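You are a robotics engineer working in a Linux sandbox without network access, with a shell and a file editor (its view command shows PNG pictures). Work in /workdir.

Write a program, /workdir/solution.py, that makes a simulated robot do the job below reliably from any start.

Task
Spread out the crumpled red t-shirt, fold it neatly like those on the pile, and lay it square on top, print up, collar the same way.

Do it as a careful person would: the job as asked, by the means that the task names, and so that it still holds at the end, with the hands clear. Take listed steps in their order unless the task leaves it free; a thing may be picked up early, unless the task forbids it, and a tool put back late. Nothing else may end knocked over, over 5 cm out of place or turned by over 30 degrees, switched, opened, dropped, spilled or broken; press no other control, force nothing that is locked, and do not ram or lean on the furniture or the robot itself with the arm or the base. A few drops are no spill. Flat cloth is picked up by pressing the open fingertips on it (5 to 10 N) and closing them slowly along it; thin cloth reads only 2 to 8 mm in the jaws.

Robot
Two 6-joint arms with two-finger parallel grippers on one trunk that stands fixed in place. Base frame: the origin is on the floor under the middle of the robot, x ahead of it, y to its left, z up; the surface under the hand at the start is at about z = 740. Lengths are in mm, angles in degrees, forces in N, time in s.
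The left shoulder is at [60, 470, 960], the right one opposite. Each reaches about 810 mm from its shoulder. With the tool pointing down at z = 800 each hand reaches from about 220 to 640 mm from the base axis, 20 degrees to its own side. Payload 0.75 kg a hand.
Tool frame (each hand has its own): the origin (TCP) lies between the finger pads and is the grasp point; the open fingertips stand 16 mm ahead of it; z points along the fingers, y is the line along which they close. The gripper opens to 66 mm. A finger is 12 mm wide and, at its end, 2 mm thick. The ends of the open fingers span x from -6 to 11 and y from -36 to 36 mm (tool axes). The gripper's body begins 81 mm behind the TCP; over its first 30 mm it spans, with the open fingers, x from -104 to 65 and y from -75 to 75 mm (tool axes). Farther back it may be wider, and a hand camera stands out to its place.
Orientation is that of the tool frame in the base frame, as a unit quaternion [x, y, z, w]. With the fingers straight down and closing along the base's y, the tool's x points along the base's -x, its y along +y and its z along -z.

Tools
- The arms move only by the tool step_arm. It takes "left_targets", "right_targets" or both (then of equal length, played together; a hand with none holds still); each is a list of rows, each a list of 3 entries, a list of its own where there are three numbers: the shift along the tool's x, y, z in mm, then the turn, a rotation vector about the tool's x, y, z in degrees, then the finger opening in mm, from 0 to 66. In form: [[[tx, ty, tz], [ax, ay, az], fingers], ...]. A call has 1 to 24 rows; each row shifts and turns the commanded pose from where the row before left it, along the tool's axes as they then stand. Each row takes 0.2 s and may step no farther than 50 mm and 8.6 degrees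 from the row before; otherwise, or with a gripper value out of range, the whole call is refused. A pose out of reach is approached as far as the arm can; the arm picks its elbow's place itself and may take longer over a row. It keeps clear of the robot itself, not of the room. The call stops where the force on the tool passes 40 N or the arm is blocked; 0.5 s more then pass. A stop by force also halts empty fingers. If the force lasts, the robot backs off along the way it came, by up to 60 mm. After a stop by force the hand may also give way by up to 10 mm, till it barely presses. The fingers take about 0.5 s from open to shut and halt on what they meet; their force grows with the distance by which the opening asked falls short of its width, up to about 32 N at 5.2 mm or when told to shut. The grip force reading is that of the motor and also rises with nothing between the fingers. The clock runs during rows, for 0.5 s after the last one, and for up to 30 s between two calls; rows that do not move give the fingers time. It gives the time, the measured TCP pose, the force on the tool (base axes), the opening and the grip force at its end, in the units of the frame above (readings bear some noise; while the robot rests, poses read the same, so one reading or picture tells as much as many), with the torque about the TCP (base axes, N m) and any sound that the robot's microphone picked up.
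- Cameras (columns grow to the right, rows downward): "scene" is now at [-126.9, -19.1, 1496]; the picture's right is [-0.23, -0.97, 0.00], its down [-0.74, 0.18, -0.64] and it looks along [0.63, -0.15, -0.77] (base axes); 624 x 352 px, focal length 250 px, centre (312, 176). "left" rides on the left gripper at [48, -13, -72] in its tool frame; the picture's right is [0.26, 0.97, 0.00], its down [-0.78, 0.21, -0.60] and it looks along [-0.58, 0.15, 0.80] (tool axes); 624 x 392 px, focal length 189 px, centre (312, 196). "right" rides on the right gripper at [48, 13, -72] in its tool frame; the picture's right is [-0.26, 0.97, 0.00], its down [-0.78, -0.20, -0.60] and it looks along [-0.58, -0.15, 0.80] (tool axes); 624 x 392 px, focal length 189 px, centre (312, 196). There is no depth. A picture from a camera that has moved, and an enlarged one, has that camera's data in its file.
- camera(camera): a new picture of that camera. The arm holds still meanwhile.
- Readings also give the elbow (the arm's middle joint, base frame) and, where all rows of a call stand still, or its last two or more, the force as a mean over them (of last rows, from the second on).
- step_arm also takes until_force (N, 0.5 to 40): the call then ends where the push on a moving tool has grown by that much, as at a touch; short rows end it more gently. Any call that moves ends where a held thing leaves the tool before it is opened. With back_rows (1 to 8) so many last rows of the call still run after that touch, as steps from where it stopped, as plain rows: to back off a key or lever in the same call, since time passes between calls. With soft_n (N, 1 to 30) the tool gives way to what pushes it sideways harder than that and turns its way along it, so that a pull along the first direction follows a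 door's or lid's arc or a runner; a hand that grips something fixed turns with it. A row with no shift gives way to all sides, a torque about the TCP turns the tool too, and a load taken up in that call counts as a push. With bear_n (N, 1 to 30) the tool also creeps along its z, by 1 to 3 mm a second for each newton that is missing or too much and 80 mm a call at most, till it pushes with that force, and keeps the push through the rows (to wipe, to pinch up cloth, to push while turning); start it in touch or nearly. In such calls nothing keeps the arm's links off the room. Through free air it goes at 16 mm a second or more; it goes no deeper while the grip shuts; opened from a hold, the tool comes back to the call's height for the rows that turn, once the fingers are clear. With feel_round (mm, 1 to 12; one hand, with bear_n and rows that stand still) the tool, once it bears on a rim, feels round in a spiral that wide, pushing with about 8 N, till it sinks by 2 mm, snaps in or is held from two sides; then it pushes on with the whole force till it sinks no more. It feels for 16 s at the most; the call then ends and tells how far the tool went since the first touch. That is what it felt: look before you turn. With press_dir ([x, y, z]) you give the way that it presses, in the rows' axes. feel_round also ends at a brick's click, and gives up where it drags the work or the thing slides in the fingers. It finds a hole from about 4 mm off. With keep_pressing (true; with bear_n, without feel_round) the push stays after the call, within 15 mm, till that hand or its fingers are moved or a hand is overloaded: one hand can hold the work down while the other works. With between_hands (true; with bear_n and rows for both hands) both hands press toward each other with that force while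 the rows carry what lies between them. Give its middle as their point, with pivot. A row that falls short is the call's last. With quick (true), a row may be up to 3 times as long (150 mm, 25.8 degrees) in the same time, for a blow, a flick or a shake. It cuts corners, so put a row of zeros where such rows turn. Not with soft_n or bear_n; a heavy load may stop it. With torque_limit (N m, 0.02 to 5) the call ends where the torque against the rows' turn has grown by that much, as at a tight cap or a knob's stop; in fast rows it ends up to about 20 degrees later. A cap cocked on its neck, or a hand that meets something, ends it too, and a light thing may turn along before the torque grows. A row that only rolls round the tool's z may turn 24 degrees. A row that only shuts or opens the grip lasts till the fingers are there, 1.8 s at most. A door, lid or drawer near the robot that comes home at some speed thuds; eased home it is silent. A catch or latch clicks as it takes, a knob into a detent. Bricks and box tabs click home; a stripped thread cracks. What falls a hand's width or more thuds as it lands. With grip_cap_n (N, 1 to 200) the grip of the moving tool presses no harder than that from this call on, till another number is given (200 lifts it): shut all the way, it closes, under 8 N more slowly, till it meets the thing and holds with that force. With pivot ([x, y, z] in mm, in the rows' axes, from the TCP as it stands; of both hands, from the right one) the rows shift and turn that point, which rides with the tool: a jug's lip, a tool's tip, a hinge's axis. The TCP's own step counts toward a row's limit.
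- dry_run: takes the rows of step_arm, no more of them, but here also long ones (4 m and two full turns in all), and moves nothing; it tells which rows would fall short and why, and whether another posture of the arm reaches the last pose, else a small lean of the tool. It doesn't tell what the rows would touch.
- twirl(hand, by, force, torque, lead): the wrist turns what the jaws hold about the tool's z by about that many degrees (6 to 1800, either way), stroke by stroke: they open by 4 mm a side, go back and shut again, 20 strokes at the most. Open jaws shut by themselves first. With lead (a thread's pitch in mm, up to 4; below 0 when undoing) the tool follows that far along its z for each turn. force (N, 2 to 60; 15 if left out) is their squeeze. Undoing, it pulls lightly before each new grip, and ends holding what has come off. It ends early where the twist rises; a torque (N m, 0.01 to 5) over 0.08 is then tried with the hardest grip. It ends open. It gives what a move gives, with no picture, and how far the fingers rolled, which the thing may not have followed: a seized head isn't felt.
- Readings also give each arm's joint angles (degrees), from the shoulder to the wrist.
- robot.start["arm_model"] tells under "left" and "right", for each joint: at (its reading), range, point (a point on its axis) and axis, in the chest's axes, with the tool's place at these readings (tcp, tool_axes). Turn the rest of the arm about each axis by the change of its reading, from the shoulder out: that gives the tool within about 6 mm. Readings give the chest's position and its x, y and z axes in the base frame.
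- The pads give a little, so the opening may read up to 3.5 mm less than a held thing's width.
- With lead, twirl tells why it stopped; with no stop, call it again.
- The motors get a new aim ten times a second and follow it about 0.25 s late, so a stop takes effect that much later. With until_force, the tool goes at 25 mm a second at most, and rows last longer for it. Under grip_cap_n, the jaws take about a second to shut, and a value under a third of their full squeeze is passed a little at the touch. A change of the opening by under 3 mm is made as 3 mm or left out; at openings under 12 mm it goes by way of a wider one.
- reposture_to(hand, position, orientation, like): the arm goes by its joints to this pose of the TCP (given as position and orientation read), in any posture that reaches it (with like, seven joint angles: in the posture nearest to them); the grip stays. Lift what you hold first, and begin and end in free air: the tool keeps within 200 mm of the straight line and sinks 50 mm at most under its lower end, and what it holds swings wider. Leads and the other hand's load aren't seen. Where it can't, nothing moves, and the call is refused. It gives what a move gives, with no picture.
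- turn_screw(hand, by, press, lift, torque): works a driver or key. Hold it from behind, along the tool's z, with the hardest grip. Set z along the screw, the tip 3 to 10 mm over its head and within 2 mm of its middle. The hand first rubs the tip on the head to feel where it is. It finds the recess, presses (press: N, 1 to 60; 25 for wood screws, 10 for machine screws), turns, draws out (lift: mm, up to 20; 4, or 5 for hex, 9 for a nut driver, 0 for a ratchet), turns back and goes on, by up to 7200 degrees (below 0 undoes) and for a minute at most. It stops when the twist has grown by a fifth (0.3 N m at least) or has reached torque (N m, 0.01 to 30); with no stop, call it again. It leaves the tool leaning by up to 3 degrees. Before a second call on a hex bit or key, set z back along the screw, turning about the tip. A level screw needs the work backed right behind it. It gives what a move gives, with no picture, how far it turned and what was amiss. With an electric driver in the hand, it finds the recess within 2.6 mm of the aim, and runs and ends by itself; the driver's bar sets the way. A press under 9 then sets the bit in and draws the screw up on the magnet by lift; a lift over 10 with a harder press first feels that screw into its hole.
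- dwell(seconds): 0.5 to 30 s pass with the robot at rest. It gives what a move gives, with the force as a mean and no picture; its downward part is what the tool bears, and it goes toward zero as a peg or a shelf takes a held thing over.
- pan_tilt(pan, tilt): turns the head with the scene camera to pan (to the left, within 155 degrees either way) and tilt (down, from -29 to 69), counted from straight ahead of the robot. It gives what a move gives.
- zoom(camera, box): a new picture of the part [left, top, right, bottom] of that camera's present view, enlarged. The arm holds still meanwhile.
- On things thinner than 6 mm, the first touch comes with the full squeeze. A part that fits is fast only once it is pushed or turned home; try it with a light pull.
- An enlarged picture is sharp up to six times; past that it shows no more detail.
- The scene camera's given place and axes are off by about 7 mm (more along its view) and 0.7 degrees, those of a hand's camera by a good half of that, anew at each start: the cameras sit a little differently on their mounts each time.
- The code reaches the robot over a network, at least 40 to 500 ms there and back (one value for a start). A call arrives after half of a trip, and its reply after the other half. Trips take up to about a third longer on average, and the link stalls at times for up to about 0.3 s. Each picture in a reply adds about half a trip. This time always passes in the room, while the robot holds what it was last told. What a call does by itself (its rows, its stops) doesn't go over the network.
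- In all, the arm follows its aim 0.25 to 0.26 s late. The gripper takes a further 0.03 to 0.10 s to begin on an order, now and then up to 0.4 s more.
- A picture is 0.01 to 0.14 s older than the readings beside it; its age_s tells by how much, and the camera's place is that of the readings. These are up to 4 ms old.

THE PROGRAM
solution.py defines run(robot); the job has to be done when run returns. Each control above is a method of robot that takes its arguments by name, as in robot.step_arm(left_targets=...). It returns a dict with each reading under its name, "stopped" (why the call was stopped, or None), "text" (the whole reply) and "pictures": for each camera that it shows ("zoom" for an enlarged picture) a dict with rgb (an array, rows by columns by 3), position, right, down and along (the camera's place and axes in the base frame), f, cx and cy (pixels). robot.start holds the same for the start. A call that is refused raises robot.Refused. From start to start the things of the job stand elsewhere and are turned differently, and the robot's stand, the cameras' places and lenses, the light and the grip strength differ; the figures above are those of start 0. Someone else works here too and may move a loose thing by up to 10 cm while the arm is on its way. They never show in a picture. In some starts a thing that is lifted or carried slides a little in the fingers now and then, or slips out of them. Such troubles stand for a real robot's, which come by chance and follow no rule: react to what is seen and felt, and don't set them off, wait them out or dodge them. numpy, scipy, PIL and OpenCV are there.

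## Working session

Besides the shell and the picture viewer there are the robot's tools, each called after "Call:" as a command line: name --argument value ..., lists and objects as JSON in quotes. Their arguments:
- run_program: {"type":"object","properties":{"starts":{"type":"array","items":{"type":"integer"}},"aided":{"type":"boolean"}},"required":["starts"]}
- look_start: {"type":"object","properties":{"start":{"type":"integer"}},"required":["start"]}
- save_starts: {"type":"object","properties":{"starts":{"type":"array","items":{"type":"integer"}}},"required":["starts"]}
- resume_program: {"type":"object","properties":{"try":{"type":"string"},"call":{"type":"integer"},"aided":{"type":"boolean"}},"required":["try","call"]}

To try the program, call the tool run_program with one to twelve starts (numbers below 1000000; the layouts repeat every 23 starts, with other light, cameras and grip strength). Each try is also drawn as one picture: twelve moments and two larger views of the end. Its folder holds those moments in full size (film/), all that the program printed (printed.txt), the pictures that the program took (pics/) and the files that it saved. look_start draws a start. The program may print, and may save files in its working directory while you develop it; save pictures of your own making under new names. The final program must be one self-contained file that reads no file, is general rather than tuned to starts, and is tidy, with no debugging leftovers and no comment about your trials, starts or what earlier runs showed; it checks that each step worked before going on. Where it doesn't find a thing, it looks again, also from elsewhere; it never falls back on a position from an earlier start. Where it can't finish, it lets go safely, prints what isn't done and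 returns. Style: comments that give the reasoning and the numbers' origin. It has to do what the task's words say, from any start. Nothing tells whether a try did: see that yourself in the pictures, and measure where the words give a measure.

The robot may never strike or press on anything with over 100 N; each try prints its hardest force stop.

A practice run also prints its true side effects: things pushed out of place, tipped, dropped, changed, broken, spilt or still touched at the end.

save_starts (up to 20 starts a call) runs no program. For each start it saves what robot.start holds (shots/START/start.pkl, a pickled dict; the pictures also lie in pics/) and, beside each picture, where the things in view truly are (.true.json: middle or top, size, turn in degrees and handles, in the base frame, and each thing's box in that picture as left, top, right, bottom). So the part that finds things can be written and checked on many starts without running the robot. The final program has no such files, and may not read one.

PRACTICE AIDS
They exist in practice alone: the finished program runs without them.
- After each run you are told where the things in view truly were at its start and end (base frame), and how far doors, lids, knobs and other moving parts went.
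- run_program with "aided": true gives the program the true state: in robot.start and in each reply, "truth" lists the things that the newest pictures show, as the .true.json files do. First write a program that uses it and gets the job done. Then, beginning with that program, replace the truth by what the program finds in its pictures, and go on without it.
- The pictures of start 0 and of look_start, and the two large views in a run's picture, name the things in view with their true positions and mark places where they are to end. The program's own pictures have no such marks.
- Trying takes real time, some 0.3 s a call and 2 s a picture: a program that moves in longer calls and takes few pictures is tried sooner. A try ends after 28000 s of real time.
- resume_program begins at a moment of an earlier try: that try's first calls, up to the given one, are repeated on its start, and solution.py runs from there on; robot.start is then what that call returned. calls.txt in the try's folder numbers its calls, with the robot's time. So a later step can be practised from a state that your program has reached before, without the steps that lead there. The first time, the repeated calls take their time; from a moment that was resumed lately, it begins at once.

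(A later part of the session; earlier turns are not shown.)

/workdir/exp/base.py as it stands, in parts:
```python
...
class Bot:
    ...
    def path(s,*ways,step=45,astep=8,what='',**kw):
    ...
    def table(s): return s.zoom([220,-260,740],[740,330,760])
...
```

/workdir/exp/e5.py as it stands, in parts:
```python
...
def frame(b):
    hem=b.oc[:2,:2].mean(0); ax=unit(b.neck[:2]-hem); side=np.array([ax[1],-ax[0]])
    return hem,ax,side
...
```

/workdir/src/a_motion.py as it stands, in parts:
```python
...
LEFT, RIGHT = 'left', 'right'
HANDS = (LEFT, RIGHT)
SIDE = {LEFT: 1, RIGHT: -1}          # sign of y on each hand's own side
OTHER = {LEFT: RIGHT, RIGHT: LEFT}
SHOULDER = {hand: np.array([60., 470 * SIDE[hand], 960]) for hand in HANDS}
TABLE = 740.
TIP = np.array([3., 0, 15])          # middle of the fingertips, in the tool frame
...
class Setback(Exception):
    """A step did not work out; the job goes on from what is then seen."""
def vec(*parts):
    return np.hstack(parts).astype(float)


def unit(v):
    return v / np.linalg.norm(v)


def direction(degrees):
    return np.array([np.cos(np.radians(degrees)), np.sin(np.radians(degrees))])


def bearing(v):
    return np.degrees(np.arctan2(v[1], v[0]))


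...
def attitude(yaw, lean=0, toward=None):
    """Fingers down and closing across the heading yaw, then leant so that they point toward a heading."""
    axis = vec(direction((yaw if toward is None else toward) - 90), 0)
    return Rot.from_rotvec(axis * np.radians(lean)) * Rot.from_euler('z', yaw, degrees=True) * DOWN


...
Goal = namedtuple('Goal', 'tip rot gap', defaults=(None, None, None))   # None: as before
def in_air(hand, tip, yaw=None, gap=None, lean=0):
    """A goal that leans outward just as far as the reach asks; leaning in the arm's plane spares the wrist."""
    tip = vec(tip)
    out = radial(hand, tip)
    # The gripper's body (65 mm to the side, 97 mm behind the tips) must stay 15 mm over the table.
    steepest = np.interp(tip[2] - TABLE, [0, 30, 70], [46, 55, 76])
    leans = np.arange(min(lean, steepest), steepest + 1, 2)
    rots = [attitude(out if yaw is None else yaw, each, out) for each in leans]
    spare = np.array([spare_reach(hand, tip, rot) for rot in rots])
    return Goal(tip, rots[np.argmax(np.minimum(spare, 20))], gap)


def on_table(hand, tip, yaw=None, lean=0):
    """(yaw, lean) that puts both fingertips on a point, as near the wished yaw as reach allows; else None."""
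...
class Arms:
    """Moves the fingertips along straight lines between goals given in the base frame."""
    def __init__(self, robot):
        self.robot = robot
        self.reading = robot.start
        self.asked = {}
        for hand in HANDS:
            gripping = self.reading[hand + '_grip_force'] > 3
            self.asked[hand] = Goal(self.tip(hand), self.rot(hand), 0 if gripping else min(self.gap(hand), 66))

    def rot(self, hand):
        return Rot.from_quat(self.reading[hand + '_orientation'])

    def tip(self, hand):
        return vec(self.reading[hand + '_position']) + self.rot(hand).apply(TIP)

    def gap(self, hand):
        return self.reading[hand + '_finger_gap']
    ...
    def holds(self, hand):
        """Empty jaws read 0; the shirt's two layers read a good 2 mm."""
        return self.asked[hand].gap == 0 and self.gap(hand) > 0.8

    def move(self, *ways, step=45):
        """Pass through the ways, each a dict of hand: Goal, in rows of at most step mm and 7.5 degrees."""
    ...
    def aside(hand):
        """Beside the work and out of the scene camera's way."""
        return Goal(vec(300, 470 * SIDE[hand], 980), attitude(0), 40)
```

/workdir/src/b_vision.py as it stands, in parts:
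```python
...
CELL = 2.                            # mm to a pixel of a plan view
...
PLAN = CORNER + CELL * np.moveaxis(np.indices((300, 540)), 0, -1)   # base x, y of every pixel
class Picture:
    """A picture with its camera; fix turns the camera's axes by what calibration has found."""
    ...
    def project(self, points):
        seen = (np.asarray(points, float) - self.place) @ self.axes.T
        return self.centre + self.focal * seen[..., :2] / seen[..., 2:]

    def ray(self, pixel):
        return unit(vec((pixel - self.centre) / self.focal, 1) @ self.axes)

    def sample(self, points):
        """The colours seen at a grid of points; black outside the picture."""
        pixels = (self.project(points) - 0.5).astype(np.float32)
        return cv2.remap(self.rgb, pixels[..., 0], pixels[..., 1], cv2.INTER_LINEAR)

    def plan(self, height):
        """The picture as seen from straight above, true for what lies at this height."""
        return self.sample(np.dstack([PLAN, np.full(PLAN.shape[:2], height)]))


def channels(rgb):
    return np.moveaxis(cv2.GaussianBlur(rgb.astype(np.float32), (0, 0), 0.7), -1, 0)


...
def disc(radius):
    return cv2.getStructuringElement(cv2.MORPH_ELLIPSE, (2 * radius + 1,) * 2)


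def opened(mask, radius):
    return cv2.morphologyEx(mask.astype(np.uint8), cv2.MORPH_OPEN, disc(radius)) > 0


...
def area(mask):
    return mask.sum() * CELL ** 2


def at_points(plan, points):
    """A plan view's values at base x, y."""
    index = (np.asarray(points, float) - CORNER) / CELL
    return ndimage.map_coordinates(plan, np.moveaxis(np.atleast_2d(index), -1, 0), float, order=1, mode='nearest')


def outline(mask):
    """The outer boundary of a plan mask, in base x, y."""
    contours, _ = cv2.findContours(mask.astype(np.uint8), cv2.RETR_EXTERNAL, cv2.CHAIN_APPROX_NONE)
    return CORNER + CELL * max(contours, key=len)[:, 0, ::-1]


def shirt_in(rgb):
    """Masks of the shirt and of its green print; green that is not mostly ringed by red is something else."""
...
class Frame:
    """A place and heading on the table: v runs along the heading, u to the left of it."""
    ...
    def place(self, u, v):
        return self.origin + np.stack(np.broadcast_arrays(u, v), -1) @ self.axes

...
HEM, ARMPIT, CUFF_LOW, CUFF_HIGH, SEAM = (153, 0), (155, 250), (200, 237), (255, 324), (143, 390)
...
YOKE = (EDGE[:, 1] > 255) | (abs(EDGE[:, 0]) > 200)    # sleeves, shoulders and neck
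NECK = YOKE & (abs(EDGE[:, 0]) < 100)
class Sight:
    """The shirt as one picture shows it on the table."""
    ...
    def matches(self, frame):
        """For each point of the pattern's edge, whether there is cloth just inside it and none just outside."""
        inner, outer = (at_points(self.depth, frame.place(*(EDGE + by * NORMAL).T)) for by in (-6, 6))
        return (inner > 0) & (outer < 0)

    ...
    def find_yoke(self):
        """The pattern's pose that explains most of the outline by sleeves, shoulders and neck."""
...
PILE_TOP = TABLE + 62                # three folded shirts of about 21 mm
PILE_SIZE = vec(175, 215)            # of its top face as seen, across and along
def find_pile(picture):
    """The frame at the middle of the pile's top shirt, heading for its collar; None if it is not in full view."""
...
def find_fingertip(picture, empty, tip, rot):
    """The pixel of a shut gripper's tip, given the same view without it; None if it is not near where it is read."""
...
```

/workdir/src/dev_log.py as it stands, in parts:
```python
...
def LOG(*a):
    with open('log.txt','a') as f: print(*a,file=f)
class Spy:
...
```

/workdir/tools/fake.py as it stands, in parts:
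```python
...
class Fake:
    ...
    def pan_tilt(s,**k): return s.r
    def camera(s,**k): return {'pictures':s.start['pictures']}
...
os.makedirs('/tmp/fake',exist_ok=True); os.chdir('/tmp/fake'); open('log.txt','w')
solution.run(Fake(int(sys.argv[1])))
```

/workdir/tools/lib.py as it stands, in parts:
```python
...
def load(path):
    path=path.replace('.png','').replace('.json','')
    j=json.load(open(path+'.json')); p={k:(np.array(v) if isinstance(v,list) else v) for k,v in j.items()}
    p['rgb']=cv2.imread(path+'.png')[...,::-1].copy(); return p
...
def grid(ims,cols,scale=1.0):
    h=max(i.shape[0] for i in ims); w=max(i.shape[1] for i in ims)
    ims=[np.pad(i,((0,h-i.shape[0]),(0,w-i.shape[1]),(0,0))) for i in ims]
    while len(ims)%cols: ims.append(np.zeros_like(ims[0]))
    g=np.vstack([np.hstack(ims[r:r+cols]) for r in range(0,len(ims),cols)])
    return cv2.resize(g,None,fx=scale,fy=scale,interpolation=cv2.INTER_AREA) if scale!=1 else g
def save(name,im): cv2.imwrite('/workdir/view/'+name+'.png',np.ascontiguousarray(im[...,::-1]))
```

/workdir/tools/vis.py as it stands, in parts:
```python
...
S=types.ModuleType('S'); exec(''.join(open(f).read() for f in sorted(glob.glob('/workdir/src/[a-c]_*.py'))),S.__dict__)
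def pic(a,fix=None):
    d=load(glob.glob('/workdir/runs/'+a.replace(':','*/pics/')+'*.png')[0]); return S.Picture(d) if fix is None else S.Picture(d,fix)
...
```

View /workdir/view/a.png

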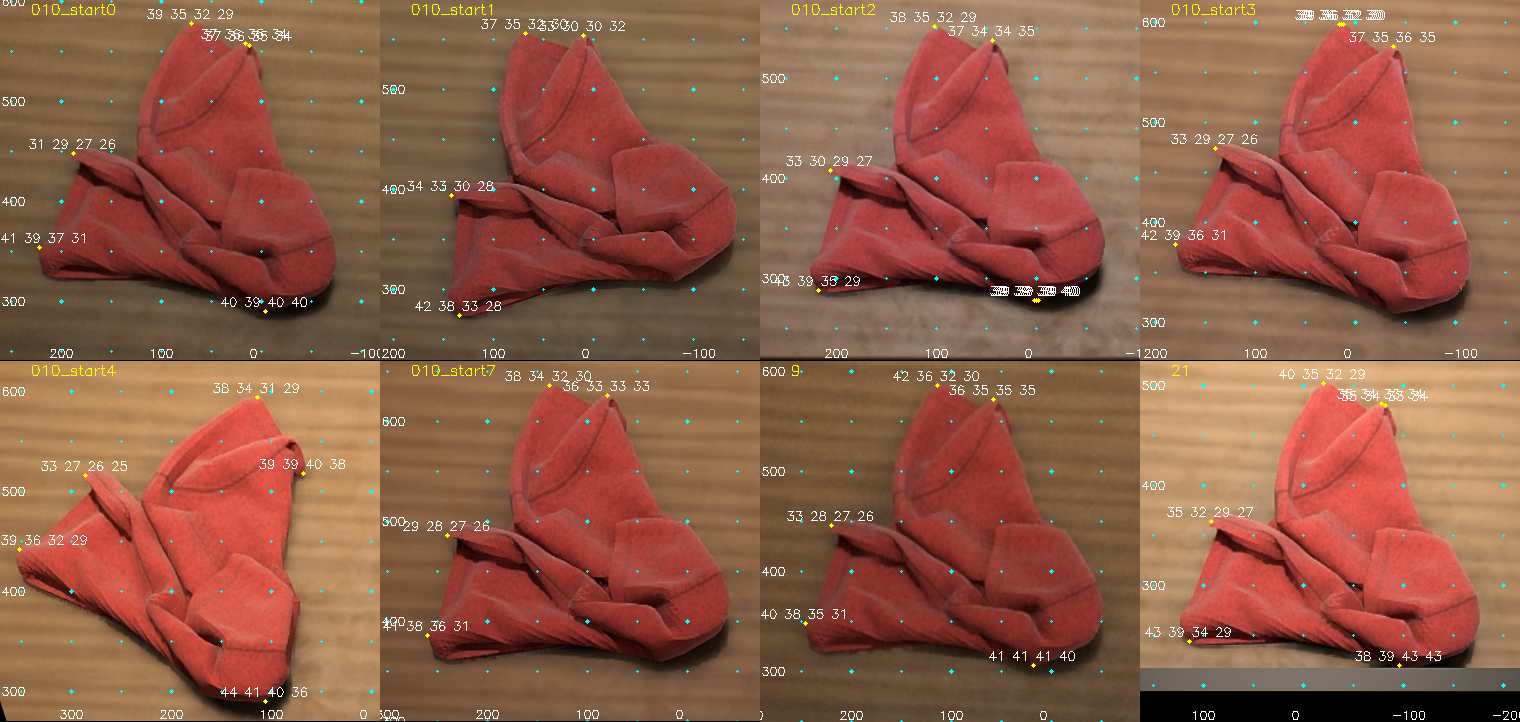

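```bash
cd /workdir
cat > src/c_job.py <<'E'


# ---------------------------------------------------------------- the job

GRIP_U, GRIP_V = 120, 388            # where the shoulders are pinched: 11 mm inside their edge


class Job:
    def __init__(self, robot):
        self.robot, self.arms = robot, Arms(robot)
        self.fix = Rot.identity()
        self.view = self.pile = None
        self.near = self.middle = 0      # where the table begins in x, and the y along which the work is done

    # ------------------------------------------------------------ looking

    def turn_head(self, pan=0, tilt=45):
        self.robot.pan_tilt(pan=pan, tilt=tilt)
        self.view = Picture(self.robot.camera(camera='scene')['pictures']['scene'])

    def zoom(self, low, high):
        """An enlarged picture of the box between two corners."""
        pixels = self.view.project(np.array(np.meshgrid(*zip(low, high))).reshape(3, -1).T)
        size = vec(self.view.rgb.shape[1::-1])
        box = vec(np.clip(pixels.min(0), 0, size - 20), np.clip(pixels.max(0), 20, size))
        return Picture(self.robot.zoom(camera='scene', box=box.astype(int).tolist())['pictures']['zoom'], self.fix)

    def look(self, height=TABLE + 4):
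        return Sight(self.zoom([220, -270, TABLE], [740, 380, TABLE + 20]), height)

    def look_at_pile(self):
        picture = self.zoom([190, -560, TABLE], [640, -120, PILE_TOP])
        self.pile = find_pile(picture) or self.pile
        if self.pile is None:
            raise Setback('the pile is not in sight')

    def calibrate(self):
        """Make the scene camera and the hands agree, by showing it the shut fingertips from the side."""
        arms = self.arms
        box = [250, -230, TABLE], [640, 230, TABLE + 100]
        empty = self.zoom(*box)
        shown = []
        for x in (310, 560):
            arms.move(*({hand: Goal(vec(x, y * SIDE[hand], z), attitude(-80 * SIDE[hand], 42), 0) for hand in HANDS}
                        for y, z in ((80, 870), (80, 835))))
            picture = self.zoom(*box)
            for hand in HANDS:
                pixel = find_fingertip(picture, empty, arms.tip(hand), arms.rot(hand))
                if pixel is not None:
                    shown.append((hand, arms.tip(hand) - picture.place, picture.ray(pixel)))
        if len(shown) >= 3:
            # What the hands have in common is the camera's error; what is left over is each hand's own.
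            self.fix = Rot.align_vectors([unit(read) for _, read, _ in shown], [ray for _, _, ray in shown])[0]
            for hand in HANDS:
                rays = [(read, self.fix.apply(ray)) for whose, read, ray in shown if whose == hand]
                arms.correct(hand, np.mean([ray * read[2] / ray[2] - read for read, ray in rays], 0))
        self.step_aside()

    def survey(self):
        """Find the pile and the table's near edge, and choose where to work."""
        self.look_at_pile()
        sight = self.look()
        self.near = find_near_edge(sight)
        # The spread shirt's sleeve must clear the pile; else the middle is best for both arms' reach.
        self.middle = max(self.pile.origin[1] + PILE_SIZE[0] / 2 + 12 + CUFF_HIGH[0], 10)

    # ------------------------------------------------------------ handling cloth

    def step_aside(self, *hands):
        arms = self.arms
        hands = hands or HANDS
        arms.move({hand: in_air(hand, np.maximum(arms.asked[hand].tip, [-1e3, -1e3, 850]), arms.yaw(hand))
                   if arms.asked[hand].tip[2] < 840 else Goal() for hand in hands},
                  {hand: arms.aside(hand) for hand in hands})

    def pinch(self, picks, gap=36, height=TABLE, sight=None):
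        """Pinch the cloth; picks gives each hand's (point, wished yaw[, least lean])."""
        arms = self.arms
        places, rots = {}, {}
        for hand, (point, *wish) in picks.items():
            places[hand] = vec(point, height)
            pose = on_table(hand, places[hand], *wish)
            if pose is None:
                raise Setback('the %s hand does not reach the place to pinch' % hand)
            rots[hand] = attitude(*pose)
        arms.move({hand: Goal(places[hand] + [0, 0, 95], rots[hand], gap) for hand in picks},
                  {hand: Goal(places[hand] + [0, 0, 45]) for hand in picks})
        if sight is not None and area(opened(self.look().mask & (sight.depth < -12), 3)) > 600:
            raise Setback('the shirt has been moved')
        lag = {hand: arms.lag(hand) for hand in picks}
        arms.move({hand: Goal(places[hand] - [0, 0, 2] - lag[hand]) for hand in picks}, step=25)
        # The arm gives about 1.5 N a mm, so an aim 6 mm under the touch makes the 5 to 10 N of a pinch.
        arms.move({hand: Goal(arms.asked[hand].tip + [0, 0, (arms.lag(hand) - lag[hand])[2] - 6]) for hand in picks},
                  {hand: Goal(gap=0) for hand in picks}, {hand: Goal() for hand in picks})
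        self.check_hold(*picks)

    def check_hold(self, *hands):
        for hand in hands:
            if not self.arms.holds(hand):
                raise Setback('the %s hand has no cloth in it' % hand)

    def carry(self, *ways, step=45):
        self.arms.move(*ways, step=step)
        self.check_hold(*{hand for way in ways for hand in way})

    def let_go(self, *hands, gap=30):
        self.arms.move({hand: Goal(gap=gap) for hand in hands})
        self.step_aside(*hands)

    # ------------------------------------------------------------ spreading out

    def take_corner(self, sight):
        """Pinch the heap's sharpest corner: folds are round, so this is likely a corner of the shirt itself."""
        edge = outline(sight.mask)
        cloth = sight.mask.astype(np.float32)
        blunt = np.mean([at_points(cv2.filter2D(cloth, -1, disc(r) / disc(r).sum()), edge) for r in (6, 10, 16, 25)], 0)
        hand = LEFT if edge[:, 1].mean() > -130 else RIGHT
        for index in np.argsort(blunt + np.linalg.norm(edge - SHOULDER[hand][:2], axis=1) / 8000):
            around = PLAN[sight.mask & (np.linalg.norm(PLAN - edge[index], axis=2) < 30)]
            point = edge[index] + 14 * unit(around.mean(0) - edge[index])
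            if point[0] > self.near + 10 and on_table(hand, vec(point, TABLE)):
                self.pinch({hand: (point,)}, sight=sight)
                return hand
        raise Setback('the shirt is out of reach')

    def trail(self, hand):
        """Let the shirt hang from this hand, then draw it aside so that its lowest end comes to lie on the table."""
        side, x = SIDE[hand], 365
        y = -45 if hand == LEFT else 90
        # The shirt's diagonal is 520 long: at 560 over the table all of it hangs free.
        self.carry({hand: in_air(hand, self.arms.asked[hand].tip + [0, 0, 150])}, {hand: in_air(hand, [x, y, TABLE + 560])})
        self.carry({hand: in_air(hand, [x, y + 50 * side, TABLE + 530])}, {hand: in_air(hand, [x, y + 220 * side, TABLE + 370])})
        edge = outline(self.look().mask)
        end = edge[np.argmin(edge[:, 1] * side)]
        edge = edge[np.linalg.norm(edge - end, axis=1) < 160]
        # Of that end the far side is taken, which the camera sees without the hanging part in the way.
        outward = direction(-50 * side)
        return edge[np.argmax(edge @ outward)] - 14 * outward

    def pair(self, x, y, z, span, yaw=90):
        """Both hands abreast, span apart."""
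        return {hand: in_air(hand, [x, y + SIDE[hand] * span / 2, z], None if yaw is None else -SIDE[hand] * yaw)
                for hand in HANDS}

    def hanging(self, x):
        """Masks of the shirt and its print in the upright plane at x, and the y and z of their pixels."""
        z, y = np.meshgrid(np.arange(1220, 700, -CELL), np.arange(-300, 420, CELL), indexing='ij')
        rgb = self.zoom([x, -250, TABLE], [x, 380, 1200]).sample(np.dstack([np.full_like(y, x), y, z]))
        return *shirt_in(rgb), y, z

    def stretch(self, y):
        """Raise both hands and part them till the cloth between them is nearly straight; gives their distance."""
        span = np.linalg.norm(self.arms.tip(LEFT) - self.arms.tip(RIGHT))
        self.carry(self.pair(480, y, 1090, span - 20, None), self.pair(600, y, 1140, span, None))
        for _ in range(3):
            mask, _, ys, zs = self.hanging(600)
            between = (abs(ys[0] - y) < span / 8) & mask.any(0)
            if not between.any():
                raise Setback('the shirt is not seen hanging')
            sag = np.mean([self.arms.tip(hand)[2] for hand in HANDS]) - np.median(zs[mask.argmax(0), 0][between])
            slack = 8 * max(sag, 0) ** 2 / (3 * span)     # a parabola's length beyond its chord
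            LOG('span', span, 'sag', sag, 'slack', slack)
            if slack < 12 or span >= 490:
                break
            span = min(span + 0.75 * slack, 490)
            self.carry(self.pair(600, y, 1140, span, None))
        return span

    def shake_out(self, sight):
        """From a heap to a shirt laid out by its diagonal, which leaves neck and shoulders flat."""
        hand = self.take_corner(sight)
        self.pinch({OTHER[hand]: (self.trail(hand),)})
        y = self.middle + 25
        span = self.stretch(y)
        x = self.near + 60
        self.carry(self.pair(x + 270, y, 1080, span, None), self.pair(x + 40, y, 825, span, None), self.pair(x, y, 765, span, None))
        self.let_go(*HANDS)

    def lay_by_shoulders(self, sight, frame):
        """Hang the shirt from its shoulders and lay it toward the robot, so that the hem trails flat."""
        points = sorted(frame.place([-GRIP_U, GRIP_U], GRIP_V), key=lambda point: -point[1])
        self.pinch({hand: (point, frame.heading + 90) for hand, point in zip(HANDS, points)}, sight=sight)
        y, span = self.middle, 2 * GRIP_U
        x = self.near + 32
        hem = x + GRIP_V
        self.carry({hand: in_air(hand, vec(point, 860), self.arms.yaw(hand)) for hand, point in zip(HANDS, points)},
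                   self.pair(520, y, 1100, span), self.pair(hem + 15, y, TABLE + GRIP_V + 45, span))
        self.hanging(hem + 15)
        self.carry(self.pair(hem + 15, y, TABLE + GRIP_V + 15, span), self.pair(hem - 50, y, TABLE + GRIP_V - 45, span),
                   self.pair(x + 70, y, TABLE + 75, span), self.pair(x, y, TABLE + 10, span))
        self.look()
        self.let_go(*HANDS)
E
python - <<'E'
s=open('/workdir/src/a_motion.py').read()
s=s.replace("""        self.asked = {}
""","""        self.bias = {hand: np.zeros(3) for hand in HANDS}
        self.asked = {}
""").replace("""self.rot(hand).apply(TIP)

    def gap""","""self.rot(hand).apply(TIP) + self.bias[hand]

    def yaw(self, hand):
        \"\"\"The heading across which the fingers were last told to close.\"\"\"
        return bearing(self.asked[hand].rot.apply([0, 1, 0])) - 90

    def correct(self, hand, by):
        \"\"\"Note that the fingertips truly stand this much off from where they are read.\"\"\"
        self.bias[hand] += by
        self.asked[hand] = self.asked[hand]._replace(tip=self.asked[hand].tip + by)

    def gap""")
open('/workdir/src/a_motion.py','w').write(s)
E
cat >> src/b_vision.py <<'E'


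def find_near_edge(sight):
    """The least x at which the table is seen: it ends there, or the robot's grey plate hides the rest."""
    red, _, blue = channels(sight.picture.plan(TABLE))
    free = (abs(PLAN[0, :, 1] - 60) < 230) & (sight.depth[:70].max(0) < -20)
    warmth = np.median((red - blue)[:70, free], axis=1)
    return PLAN[np.flatnonzero(vec(0, warmth) < 0.55 * np.median(warmth[50:])).max(), 0, 0]
E
cat > exp/j1.py <<'E'
def run(robot):
    robot=Spy(robot); j=Job(robot)
    try:
        j.turn_head(); j.step_aside(); j.calibrate(); j.survey()
        LOG('fix',j.fix.as_rotvec(degrees=True),j.arms.bias,'pile',j.pile.origin,j.pile.heading,'near',j.near,'middle',j.middle); dump(j)
        j.shake_out(j.look(TABLE+10))
        s=j.look(); f=s.find_yoke(); m=s.matches(f); LOG('yoke',f.origin,f.heading,m[YOKE].mean(),m[NECK].mean())
        j.lay_by_shoulders(s,f)
        s=j.look(); f=s.find_yoke(); m=s.matches(f); LOG('yoke',f.origin,f.heading,m[YOKE].mean(),m[NECK].mean(),m.mean())
    except Setback as e: print(e)
E
cat >> src/dev_log.py <<'E'
def dump(j): _pickle.dump(dict(fix=j.fix.as_rotvec(),bias=j.arms.bias,pile=(j.pile.origin,j.pile.heading),near=j.near,middle=j.middle,view=j.view.__dict__),open('state.pkl','wb'))
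def restore(robot,run):
    import glob
    d=_pickle.load(open(glob.glob('/workdir/runs/'+run+'*/state.pkl')[0],'rb')); j=Job(robot)
    j.fix=Rot.from_rotvec(d['fix']); j.pile=Frame(*d['pile']); j.near=d['near']; j.middle=d['middle']; j.view=Picture.__new__(Picture); j.view.__dict__=d['view']
    for h in HANDS: j.arms.correct(h,d['bias'][h])
    dump(j); return j
E
cat > build.sh <<'E'
#!/bin/bash
cd /workdir; cat src/[a-c]_*.py src/dev_log.py exp/$1.py > solution.py; python -m py_compile solution.py
E
chmod +x build.sh; ./build.sh j1; python - <<'E'
import sys,pickle; sys.path.insert(0,'/workdir/tools')
from vis import *
for s in (0,1,2,3,4,7): print(s,S.find_near_edge(S.Sight(pic(f'010_start{s}:004'))))
for s in (0,4,9,21): print(s,S.find_near_edge(S.Sight(S.Picture(pickle.load(open(f'/workdir/runs/013_start{s}/cal.pkl','rb'))[0][1]))))
E
cat > /tmp/f.py <<'E'
import sys; sys.argv=['x','0']
src=open('/workdir/tools/fake.py').read().replace("solution.run(Fake(int(sys.argv[1])))","")
exec(src); S=solution
import numpy as np
for near,mid in ((228,10),(280,75)):
    j=S.Job(S.Spy(Fake(0))); j.turn_head(); j.step_aside(); j.calibrate(); j.near=near; j.middle=mid; j.fix=S.Rot.identity()
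    sg=j.look(); h=j.take_corner(sg); j.trail(h); j.pinch({'right':([470,50],)})
    j.hanging=lambda x:(np.ones((260,360),bool)*(np.arange(260)>100)[:,None],None,*np.meshgrid(np.arange(1220,700,-2),np.arange(-300,420,2),indexing='ij')[::-1])
    y=j.middle+25; span=j.stretch(y); x=j.near+60
    j.carry(j.pair(x + 270, y, 1080, span, None), j.pair(x + 40, y, 825, span, None), j.pair(x, y, 765, span, None)); j.let_go(*S.HANDS)
    j.lay_by_shoulders(None,S.Frame([120,150+mid],-36))
print(open('log.txt').read()[-3200:])
E
python /tmp/f.py
```

```text
0 226.0
1 224.0
2 224.0
3 232.0
4 242.0
7 266.0
0 226.0
4 242.0
9 244.0
21 224.0
reach right [ 620.  -50. 1151.] 3
reach right [ 647.  -50. 1160.] -6
reach right [ 674.  -51. 1169.] -16
reach right [ 702.  -51. 1178.] -29
reach right [ 702.  -51. 1148.] -17
reach right [ 686.  -51. 1134.] -5
0 real=0 pan_tilt turn_head
2 t= real=0 camera turn_head
3 t=2.5 real=0 step_arm step_aside | l [300, 470, 980] F[0, 0, 0] gap 40.0/0 | r [300, -470, 980] F[0, 1, 0] gap 40.0/0
4 t= real=0 zoom zoom<calibrate
5 t=5.8 real=0 step_arm calibrate | l [310, 80, 835] F[0, 0, 0] gap 2.3/0 | r [310, -80, 835] F[0, 1, 0] gap 2.3/0
6 t= real=0 zoom zoom<calibrate
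7 t=7.9 real=0 step_arm calibrate | l [560, 80, 835] F[0, 0, 0] gap 2.3/0 | r [560, -80, 835] F[0, 1, 0] gap 2.3/0
8 t= real=0 zoom zoom<calibrate
9 t=11.8 real=0 step_arm step_aside<calibrate | l [300, 470, 980] F[0, 0, 0] gap 40.0/0 | r [300, -470, 980] F[0, 1, 0] gap 40.0/0
10 t= real=0 zoom zoom<look
11 t=14.5 real=0 step_arm pinch<take_corner | l [446, 175, 785] F[0, 0, 0] gap 36.0/0
12 t= real=0 zoom zoom<look
13 t=15.6 real=0 step_arm pinch<take_corner | l [446, 175, 738] F[0, 0, 0] gap 36.0/0
14 t=16.9 real=0 step_arm pinch<take_corner | l [446, 175, 732] F[0, 0, 0] gap 2.3/0
15 t=20.6 real=0 step_arm carry<trail | l [365, -45, 1300] F[0, 0, 0] gap 2.3/0
16 t=23.3 real=0 step_arm carry<trail | l [365, 175, 1110] F[0, 0, 0] gap 2.3/0
17 t= real=0 zoom zoom<look
18 t=27.0 real=0 step_arm pinch | r [470, 50, 785] F[0, 1, 0] gap 36.0/0
19 t=28.1 real=0 step_arm pinch | r [470, 50, 738] F[0, 1, 0] gap 36.0/0
20 t=29.4 real=0 step_arm pinch | r [470, 50, 732] F[0, 1, 0] gap 2.3/0
21 t=32.9 real=0 step_arm carry<stretch | l [600, 306, 1140] F[0, 0, 0] gap 2.3/0 | r [600, -106, 1140] F[0, 1, 0] gap 2.3/0
span 411.7450667585466 sag 122.0 slack 96.39621666661489
22 t=33.8 real=0 step_arm carry<stretch | l [600, 342, 1140] F[0, 0, 0] gap 2.3/0 | r [600, -142, 1140] F[0, 1, 0] gap 2.3/0
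span 484.04222925850775 sag 122.0 slack 81.99835524158256
23 t=34.7 real=0 step_arm carry<stretch | l [600, 345, 1140] F[0, 0, 0] gap 2.3/0 | r [600, -145, 1140] F[0, 1, 0] gap 2.3/0
span 490 sag 122.0 slack 81.00136054421769
24 t=37.8 real=0 step_arm carry | l [340, 345, 765] F[0, 0, 0] gap 2.3/0 | r [340, -145, 765] F[0, 1, 0] gap 2.3/0
25 t=38.7 real=0 step_arm let_go | l [340, 345, 765] F[0, 0, 0] gap 30.0/0 | r [340, -145, 765] F[0, 1, 0] gap 30.0/0
26 t=41.4 real=0 step_arm step_aside<let_go | l [300, 470, 980] F[0, 0, 0] gap 40.0/0 | r [300, -470, 980] F[0, 1, 0] gap 40.0/0
27 t=45.9 real=0 step_arm pinch<lay_by_shoulders | l [504, 94, 785] F[0, 0, 0] gap 36.0/0 | r [363, -100, 785] F[0, 1, 0] gap 36.0/0
28 t=47.0 real=0 step_arm pinch<lay_by_shoulders | l [504, 94, 738] F[0, 0, 0] gap 36.0/0 | r [363, -100, 738] F[0, 1, 0] gap 36.0/0
29 t=48.3 real=0 step_arm pinch<lay_by_shoulders | l [504, 94, 732] F[0, 0, 0] gap 2.3/0 | r [363, -100, 732] F[0, 1, 0] gap 2.3/0
30 t=52.6 real=0 step_arm carry<lay_by_shoulders | l [715, 195, 1173] F[0, 0, 0] gap 2.3/0 | r [715, -45, 1173] F[0, 1, 0] gap 2.3/0
31 t=56.7 real=0 step_arm carry<lay_by_shoulders | l [312, 195, 750] F[0, 0, 0] gap 2.3/0 | r [312, -45, 750] F[0, 1, 0] gap 2.3/0
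32 t= real=0 zoom zoom<look
33 t=57.6 real=0 step_arm let_go<lay_by_shoulders | l [312, 195, 750] F[0, 0, 0] gap 30.0/0 | r [312, -45, 750] F[0, 1, 0] gap 30.0/0
34 t=61.3 real=0 step_arm step_aside<let_go | l [300, 470, 980] F[0, 0, 0] gap 40.0/0 | r [300, -470, 980] F[0, 1, 0] gap 40.0/0
```

```bash
cd /workdir && python - <<'E'
s=open('src/a_motion.py').read()
s=s.replace("[0, 30, 70], [46, 55, 76])","[0, 30, 70, 300], [46, 55, 66, 82])")
s=s.replace('''    return Goal(tip, rots[np.argmax(np.minimum(spare, 20))], gap)
''','''    best = np.argmax(np.minimum(spare, 20))
    if spare[best] < 8:      # beyond reach: stop short in x, which keeps the hands' distance in y
        return in_air(hand, tip - [4, 0, 0], yaw, gap, lean) if tip[0] > 250 else Goal(tip, rots[best], gap)
    return Goal(tip, rots[best], gap)
''')
open('src/a_motion.py','w').write(s)
s=open('src/c_job.py').read()
s=s.replace('''        return {hand: in_air(hand, [x, y + SIDE[hand] * span / 2, z], None if yaw is None else -SIDE[hand] * yaw)
                for hand in HANDS}
''','''        def goal(hand, ahead):
            return in_air(hand, [ahead, y + SIDE[hand] * span / 2, z], None if yaw is None else -SIDE[hand] * yaw)

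        reached = min(goal(hand, x).tip[0] for hand in HANDS)
        return {hand: goal(hand, reached) for hand in HANDS}
''')
open('src/c_job.py','w').write(s)
E
./build.sh j1; time python /tmp/f.py | grep -E "reach|lay_by"
```

```text
27 t=45.9 real=0 step_arm pinch<lay_by_shoulders | l [504, 94, 785] F[0, 0, 0] gap 36.0/0 | r [363, -100, 785] F[0, 1, 0] gap 36.0/0
28 t=47.0 real=0 step_arm pinch<lay_by_shoulders | l [504, 94, 738] F[0, 0, 0] gap 36.0/0 | r [363, -100, 738] F[0, 1, 0] gap 36.0/0
29 t=48.3 real=0 step_arm pinch<lay_by_shoulders | l [504, 94, 732] F[0, 0, 0] gap 2.3/0 | r [363, -100, 732] F[0, 1, 0] gap 2.3/0
30 t=52.4 real=0 step_arm carry<lay_by_shoulders | l [683, 195, 1173] F[0, 0, 0] gap 2.3/0 | r [683, -45, 1173] F[0, 1, 0] gap 2.3/0
31 t=56.3 real=0 step_arm carry<lay_by_shoulders | l [312, 195, 750] F[0, 0, 0] gap 2.3/0 | r [312, -45, 750] F[0, 1, 0] gap 2.3/0
33 t=57.2 real=0 step_arm let_go<lay_by_shoulders | l [312, 195, 750] F[0, 0, 0] gap 30.0/0 | r [312, -45, 750] F[0, 1, 0] gap 30.0/0
real	0m0.869s
user	0m0.998s
sys	0m0.082s
```

Call:
run_program --starts '[0,4]' --aided true

```text
start 0: the program ran to its end; ended at 72 s after 44 calls; force stops 0; side effects: none; picture: runs/014_start0/film.png
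truly, at the start (base frame, mm): small red t-shirt middle [394.0, 42.0, 753.0], its own corners (two of the hem, then the upper outer ends) [[438.0, 176.0, 757.0], [318.0, 35.0, 741.0], [571.0, 74.0, 744.0], [424.0, 3.0, 756.0]], the middle of its top edge [422.0, 15.0, 750.0], 35% lying open; folded green t-shirt middle [370.0, -381.0, 792.0], turned -90.0 degrees; folded cream t-shirt middle [378.0, -375.0, 771.0], turned -89.0 degrees; folded green t-shirt middle [370.0, -383.0, 750.0], turned -91.0 degrees
truly, at the end (base frame, mm): small red t-shirt middle [414.0, 39.0, 748.0], its own corners (two of the hem, then the upper outer ends) [[584.0, 130.0, 741.0], [585.0, -79.0, 742.0], [373.0, -145.0, 742.0], [355.0, 140.0, 772.0]], the middle of its top edge [243.0, 20.0, 745.0], 77% lying open; folded green t-shirt middle [370.0, -381.0, 792.0], turned -90.0 degrees; folded cream t-shirt middle [378.0, -375.0, 771.0], turned -89.0 degrees; folded green t-shirt middle [370.0, -383.0, 750.0], turned -91.0 degrees; low laundry basket middle [640.0, 470.0, 777.0], turned -87.0 degrees

start 4: the program ran to its end; ended at 50 s after 34 calls; force stops 1, the hardest at 40 N; side effects: holiday tee is still touched; picture: runs/014_start4/film.png
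truly, at the start (base frame, mm): small red t-shirt middle [407.0, 172.0, 753.0], its own corners (two of the hem, then the upper outer ends) [[501.0, 277.0, 757.0], [335.0, 197.0, 741.0], [582.0, 128.0, 744.0], [418.0, 124.0, 756.0]], the middle of its top edge [422.0, 135.0, 750.0], 35% lying open; folded green t-shirt middle [420.0, -281.0, 792.0], turned -90.0 degrees; folded cream t-shirt middle [428.0, -275.0, 771.0], turned -89.0 degrees; folded green t-shirt middle [420.0, -283.0, 750.0], turned -91.0 degrees
truly, at the end (base frame, mm): small red t-shirt middle [379.0, 68.0, 750.0], its own corners (two of the hem, then the upper outer ends) [[349.0, 333.0, 753.0], [379.0, 69.0, 758.0], [411.0, -152.0, 746.0], [492.0, 113.0, 744.0]], the middle of its top edge [373.0, -97.0, 742.0], 44% lying open; folded cream t-shirt middle [428.0, -275.0, 771.0], turned -89.0 degrees; folded green t-shirt middle [420.0, -283.0, 750.0], turned -91.0 degrees; folded green t-shirt middle [420.0, -281.0, 792.0], turned -90.0 degrees; low laundry basket middle [690.0, 570.0, 777.0], turned -87.0 degrees
a move ended early: stopped in row 2 (right hand): the force on the tool passed its limit at 40 N (the readings are from after the stop); the commanded pose is now the measured one
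```

```bash
cd /workdir; cat > tools/log.sh <<'E'
#!/bin/bash
# usage: log.sh run [from]
awk -v f=${2:-0} '/^[0-9]+ t=/{n=$1} n>=f' /workdir/runs/$1*/log.txt | sed 's/ corners.*//; s/step_arm //' | grep -v "zoom zoom" | awk '!(/truth/ && $0==p){print} /truth/{p=$0}' | cut -c1-230
E
chmod +x tools/log.sh; tools/log.sh 014_start0 10; tools/log.sh 014_start4 24
cat > tools/multi.py <<'E'
import sys; sys.path.insert(0,'/workdir/tools')
from lib import *
# usage: multi.py cols scale RUN:from[:to] ...
ims=[]
for a in sys.argv[3:]:
    r,lo,hi=(a.split(':')+['999'])[:3]
    for f in sorted(glob.glob(f'/workdir/runs/{r}*/pics/*.png')):
        n=int(os.path.basename(f).split('_')[0])
        if int(lo)<=n<=int(hi) and n>0:
            im=cv2.imread(f)[...,::-1].copy(); cv2.putText(im,f'{r}:{n}',(4,20),0,0.7,(255,255,0),2); ims.append(im)
save('a',grid(ims,int(sys.argv[1]),float(sys.argv[2]))); print(len(ims))
E
python tools/multi.py 4 .6 014_start0:17 014_start4:17
```

```text
     truth [[438, 176, 757], [318, 35, 741], [571, 74, 744], [424, 3, 756]] neck [422, 15, 750] open 0.35 top 788.0
fix [-1.78530928  0.15875231  1.0908017 ] {'left': array([0.33029411, 0.17359609, 0.        ]), 'right': array([-6.56830196e-01, -9.93897978e-02, -5.68434189e-14])} pile [ 376.70773102 -389.13852204] 3.385944128036499 near 220.0 m
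13 t=18.6 real=3 pinch<take_corner | l [430, 161, 794] F[1, 0, 4] gap 36.0/0
15 t=20.2 real=4 pinch<take_corner | l [431, 159, 744] F[0, 1, 12] gap 35.9/0
     truth [[435, 172, 752], [318, 35, 741], [571, 74, 744], [424, 3, 755]] neck [422, 15, 750] open 0.34 top 788.0
16 t=21.8 real=12 pinch<take_corner | l [429, 155, 743] F[-6, 4, 12] gap 1.7/32
     truth [[430, 158, 758], [320, 38, 741], [571, 74, 743], [425, 2, 756]] neck [423, 15, 750] open 0.34 top 788.0
17 t=25.7 real=34 carry<trail | l [365, -42, 1303] F[-3, 5, -4] gap 1.7/32
     truth [[361, -31, 1305], [298, -7, 1015], [411, -128, 802], [370, -108, 970]] neck [280, -56, 882] open 0.11 top 1312.0
18 t=28.4 real=19 carry<trail | l [364, 173, 1118] F[0, -1, 2] gap 1.7/32
     truth [[365, 175, 1131], [272, 233, 842], [446, -29, 745], [313, 111, 784]] neck [302, 103, 749] open 0.2 top 1137.0
     truth [[365, 176, 1130], [285, 258, 841], [446, -29, 745], [320, 105, 781]] neck [302, 103, 749] open 0.2 top 1136.0
20 t=32.2 real=23 pinch<shake_out | r [452, -19, 793] F[2, 2, 3] gap 36.0/0
     truth [[365, 177, 1129], [269, 228, 839], [446, -29, 745], [319, 109, 780]] neck [302, 103, 749] open 0.2 top 1135.0
21 t=33.6 real=13 pinch<shake_out | r [453, -18, 743] F[3, 4, 8] gap 36.0/0
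     truth [[365, 177, 1129], [269, 227, 839], [447, -26, 741], [319, 109, 780]] neck [302, 103, 749] open 0.2 top 1135.0
22 t=35.1 real=18 pinch<shake_out | r [452, -17, 743] F[-2, -1, 9] gap 2.2/32
     truth [[365, 177, 1129], [277, 232, 836], [451, -27, 741], [320, 108, 779]] neck [302, 103, 748] open 0.2 top 1135.0
23 t=38.8 real=30 carry<stretch | l [599, 248, 1134] F[-6, 1, -4] gap 1.7/32 | r [598, -179, 1140] F[-13, -7, -8] gap 1.9/31
     truth [[593, 252, 1144], [628, 82, 886], [598, -182, 1130], [605, 166, 808]] neck [596, -84, 891] open 0.19 top 1149.0
     truth [[594, 252, 1145], [610, 82, 885], [598, -182, 1130], [583, 168, 809]] neck [581, -82, 893] open 0.21 top 1149.0
span 427.758567940932 sag 69.37857964081286 slack 30.006878793935492
25 t=40.2 real=7 carry<stretch | l [604, 257, 1121] F[15, -7, 7] gap 1.7/32 | r [604, -186, 1125] F[14, 8, 6] gap 1.9/32
     truth [[598, 261, 1130], [622, 82, 877], [603, -190, 1115], [585, 169, 799]] neck [588, -83, 880] open 0.21 top 1134.0
     truth [[598, 262, 1130], [621, 82, 876], [603, -190, 1114], [590, 170, 797]] neck [589, -81, 880] open 0.21 top 1133.0
span 450.2637270363836 sag 56.91202465983815 slack 19.182704750692626
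27 t=41.6 real=8 carry<stretch | l [604, 263, 1119] F[17, -7, 7] gap 1.7/32 | r [604, -192, 1122] F[15, 8, 7] gap 1.9/32
     truth [[598, 268, 1129], [622, 82, 880], [604, -196, 1111], [588, 171, 800]] neck [591, -81, 879] open 0.2 top 1132.0
     truth [[598, 268, 1129], [622, 82, 880], [603, -196, 1111], [590, 172, 799]] neck [591, -81, 879] open 0.2 top 1132.0
span 464.65075559940306 sag 50.239916167566435 slack 14.48571367409377
29 t=43.1 real=8 carry<stretch | l [599, 271, 1138] F[-8, 2, -5] gap 1.7/32 | r [599, -200, 1135] F[-10, -3, -8] gap 1.9/32
     truth [[593, 275, 1148], [611, 82, 905], [598, -204, 1125], [583, 175, 822]] neck [586, -79, 897] open 0.19 top 1150.0
30 t=46.5 real=23 carry<shake_out | l [284, 268, 773] F[1, -1, 4] gap 1.7/32 | r [285, -200, 773] F[1, 0, 2] gap 1.9/32
     truth [[285, 271, 787], [475, 87, 746], [284, -211, 771], [520, 174, 741]] neck [459, -81, 742] open 0.55 top 793.0
31 t=47.6 real=9 let_go<shake_out | l [282, 268, 772] F[0, 0, 4] gap 29.8/0 | r [284, -200, 771] F[-1, -1, 3] gap 29.9/0
     truth [[289, 283, 779], [475, 87, 746], [288, -217, 765], [520, 174, 741]] neck [459, -81, 742] open 0.55 top 782.0
32 t=50.1 real=12 step_aside<let_go | l [297, 467, 974] F[2, 0, -5] gap 39.7/0 | r [300, -467, 973] F[1, 1, -5] gap 39.8/0
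     truth [[284, 295, 764], [475, 87, 746], [289, -219, 762], [520, 174, 741]] neck [459, -81, 742] open 0.55 top 775.0
yoke [115.64842414 140.8175318 ] -32.45144495527464 0.7066666666666667 0.8
34 t=54.8 real=6 pinch<lay_by_shoulders | l [508, 33, 792] F[-3, 2, 3] gap 35.8/0 | r [382, -166, 793] F[1, 1, 3] gap 35.9/0
36 t=56.6 real=6 pinch<lay_by_shoulders | l [508, 32, 744] F[-11, 8, 9] gap 35.9/0 | r [382, -166, 744] F[1, 0, 13] gap 36.0/0
     truth [[284, 295, 764], [475, 86, 746], [290, -219, 763], [520, 174, 741]] neck [459, -81, 742] open 0.55 top 775.0
37 t=58.1 real=12 pinch<lay_by_shoulders | l [507, 29, 745] F[-10, 8, 10] gap 2.0/32 | r [381, -163, 743] F[-4, -2, 14] gap 1.1/32
     truth [[293, 290, 765], [484, 73, 746], [307, -227, 761], [537, 165, 741]] neck [471, -86, 742] open 0.57 top 775.0
38 t=62.2 real=31 carry<lay_by_shoulders | l [651, 130, 1171] F[-12, 5, -5] gap 2.0/32 | r [651, -110, 1171] F[-12, -7, -6] gap 1.0/32
     truth [[614, 161, 786], [644, -104, 784], [658, -111, 1049], [713, 115, 1079]] neck [702, 18, 1147] open 0.17 top 1175.0
     truth [[608, 149, 789], [639, -101, 785], [653, -107, 1049], [712, 117, 1079]] neck [700, 18, 1143] open 0.16 top 1175.0
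40 t=66.5 real=33 carry<lay_by_shoulders | l [256, 125, 758] F[1, -1, 3] gap 2.0/32 | r [257, -107, 758] F[1, 2, 3] gap 1.0/32
     truth [[585, 130, 741], [585, -79, 741], [373, -145, 742], [356, 140, 773]] neck [261, 24, 767] open 0.76 top 788.0
     truth [[584, 130, 741], [585, -79, 742], [372, -145, 742], [355, 140, 774]] neck [274, 23, 768] open 0.76 top 789.0
42 t=68.0 real=9 let_go<lay_by_shoulders | l [254, 126, 756] F[-1, 2, 3] gap 30.0/0 | r [256, -107, 756] F[0, 1, 3] gap 30.0/0
     truth [[584, 130, 741], [585, -79, 742], [373, -145, 742], [356, 140, 772]] neck [243, 21, 748] open 0.77 top 782.0
43 t=71.9 real=17 step_aside<let_go | l [297, 467, 974] F[2, 0, -6] gap 40.0/0 | r [300, -467, 973] F[1, 0, -4] gap 40.0/0
     truth [[584, 130, 741], [585, -79, 742], [373, -145, 742], [355, 140, 772]] neck [243, 20, 745] open 0.77 top 782.0
yoke [661.89296372  45.03239804] -175.4808043219586 0.3 0.75 0.22865853658536586
     truth [[603, 294, 1139], [594, 54, 1015], [665, -122, 1034], [586, 96, 855]] neck [600, -93, 1034] open 0.26 top 1158.0
span 403.44018287685924 sag 50.3271273450398 slack 16.7414805915317
25 t=36.0 real=5 carry<stretch | l [595, 303, 1140] F[-16, 4, -11] gap 2.0/32 | r [602, -119, 1140] F[1, 1, 1] gap 1.7/33
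     truth [[598, 302, 1146], [591, 59, 1022], [667, -119, 1033], [564, 103, 864]] neck [596, -90, 1035] open 0.26 top 1158.0
     truth [[598, 302, 1146], [590, 59, 1022], [666, -118, 1032], [559, 102, 865]] neck [595, -90, 1035] open 0.26 top 1158.0
span 415.996293320508 sag 42.22277430510212 slack 11.428067660824382
27 t=39.3 real=26 carry<shake_out | l [298, 299, 772] F[2, -1, 3] gap 2.0/33 | r [304, -117, 775] F[2, 2, 3] gap 1.7/33
     truth [[304, 295, 775], [378, 67, 759], [411, -152, 745], [491, 115, 744]] neck [373, -97, 742] open 0.42 top 785.0
28 t=40.3 real=9 let_go<shake_out | l [298, 299, 771] F[3, -1, 4] gap 29.9/0 | r [302, -118, 774] F[2, 3, 3] gap 29.9/0
     truth [[303, 309, 769], [378, 67, 759], [411, -152, 745], [491, 115, 744]] neck [373, -97, 742] open 0.44 top 787.0
29 t=43.0 real=11 step_aside<let_go | l [294, 472, 975] F[0, 1, -7] gap 40.0/0 | r [298, -470, 970] F[1, 1, -5] gap 39.7/0
     truth [[320, 328, 756], [378, 67, 759], [411, -152, 745], [491, 115, 744]] neck [373, -97, 742] open 0.45 top 787.0
yoke [50.95345402 48.5395237 ] 6.985970699232098 0.5 0.6
31 t=46.9 real=5 pinch<lay_by_shoulders | l [420, 215, 793] F[2, -1, 4] gap 36.0/0 | r [456, -26, 796] F[3, 3, 4] gap 35.7/0
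33 t=48.4 real=9 pinch<lay_by_shoulders | l [419, 216, 745] F[0, -1, 17] gap 36.5/1 | r [456, -25, 743] F[-2, -2, 12] gap 36.2/1
     truth [[324, 329, 757], [378, 67, 759], [412, -152, 746], [491, 115, 744]] neck [373, -97, 742] open 0.45 top 787.0
34 t=49.5 real=10 pinch<lay_by_shoulders | l [419, 217, 744] F[-1, 1, 5] gap 2.0/33 | r [451, -25, 742] F[3, 4, 3] gap 2.3/0
    !! stopped in row 2 (right hand): the force on the tool passed its limit at 40 N (the readings are from after the stop); the commanded pose is now the measured one ['stops so far: 1, the hardest at 40 N', 'stopped in row 2 (ri
     truth [[349, 333, 753], [379, 69, 758], [411, -152, 746], [492, 113, 744]] neck [373, -97, 742] open 0.44 top 786.0
14
```

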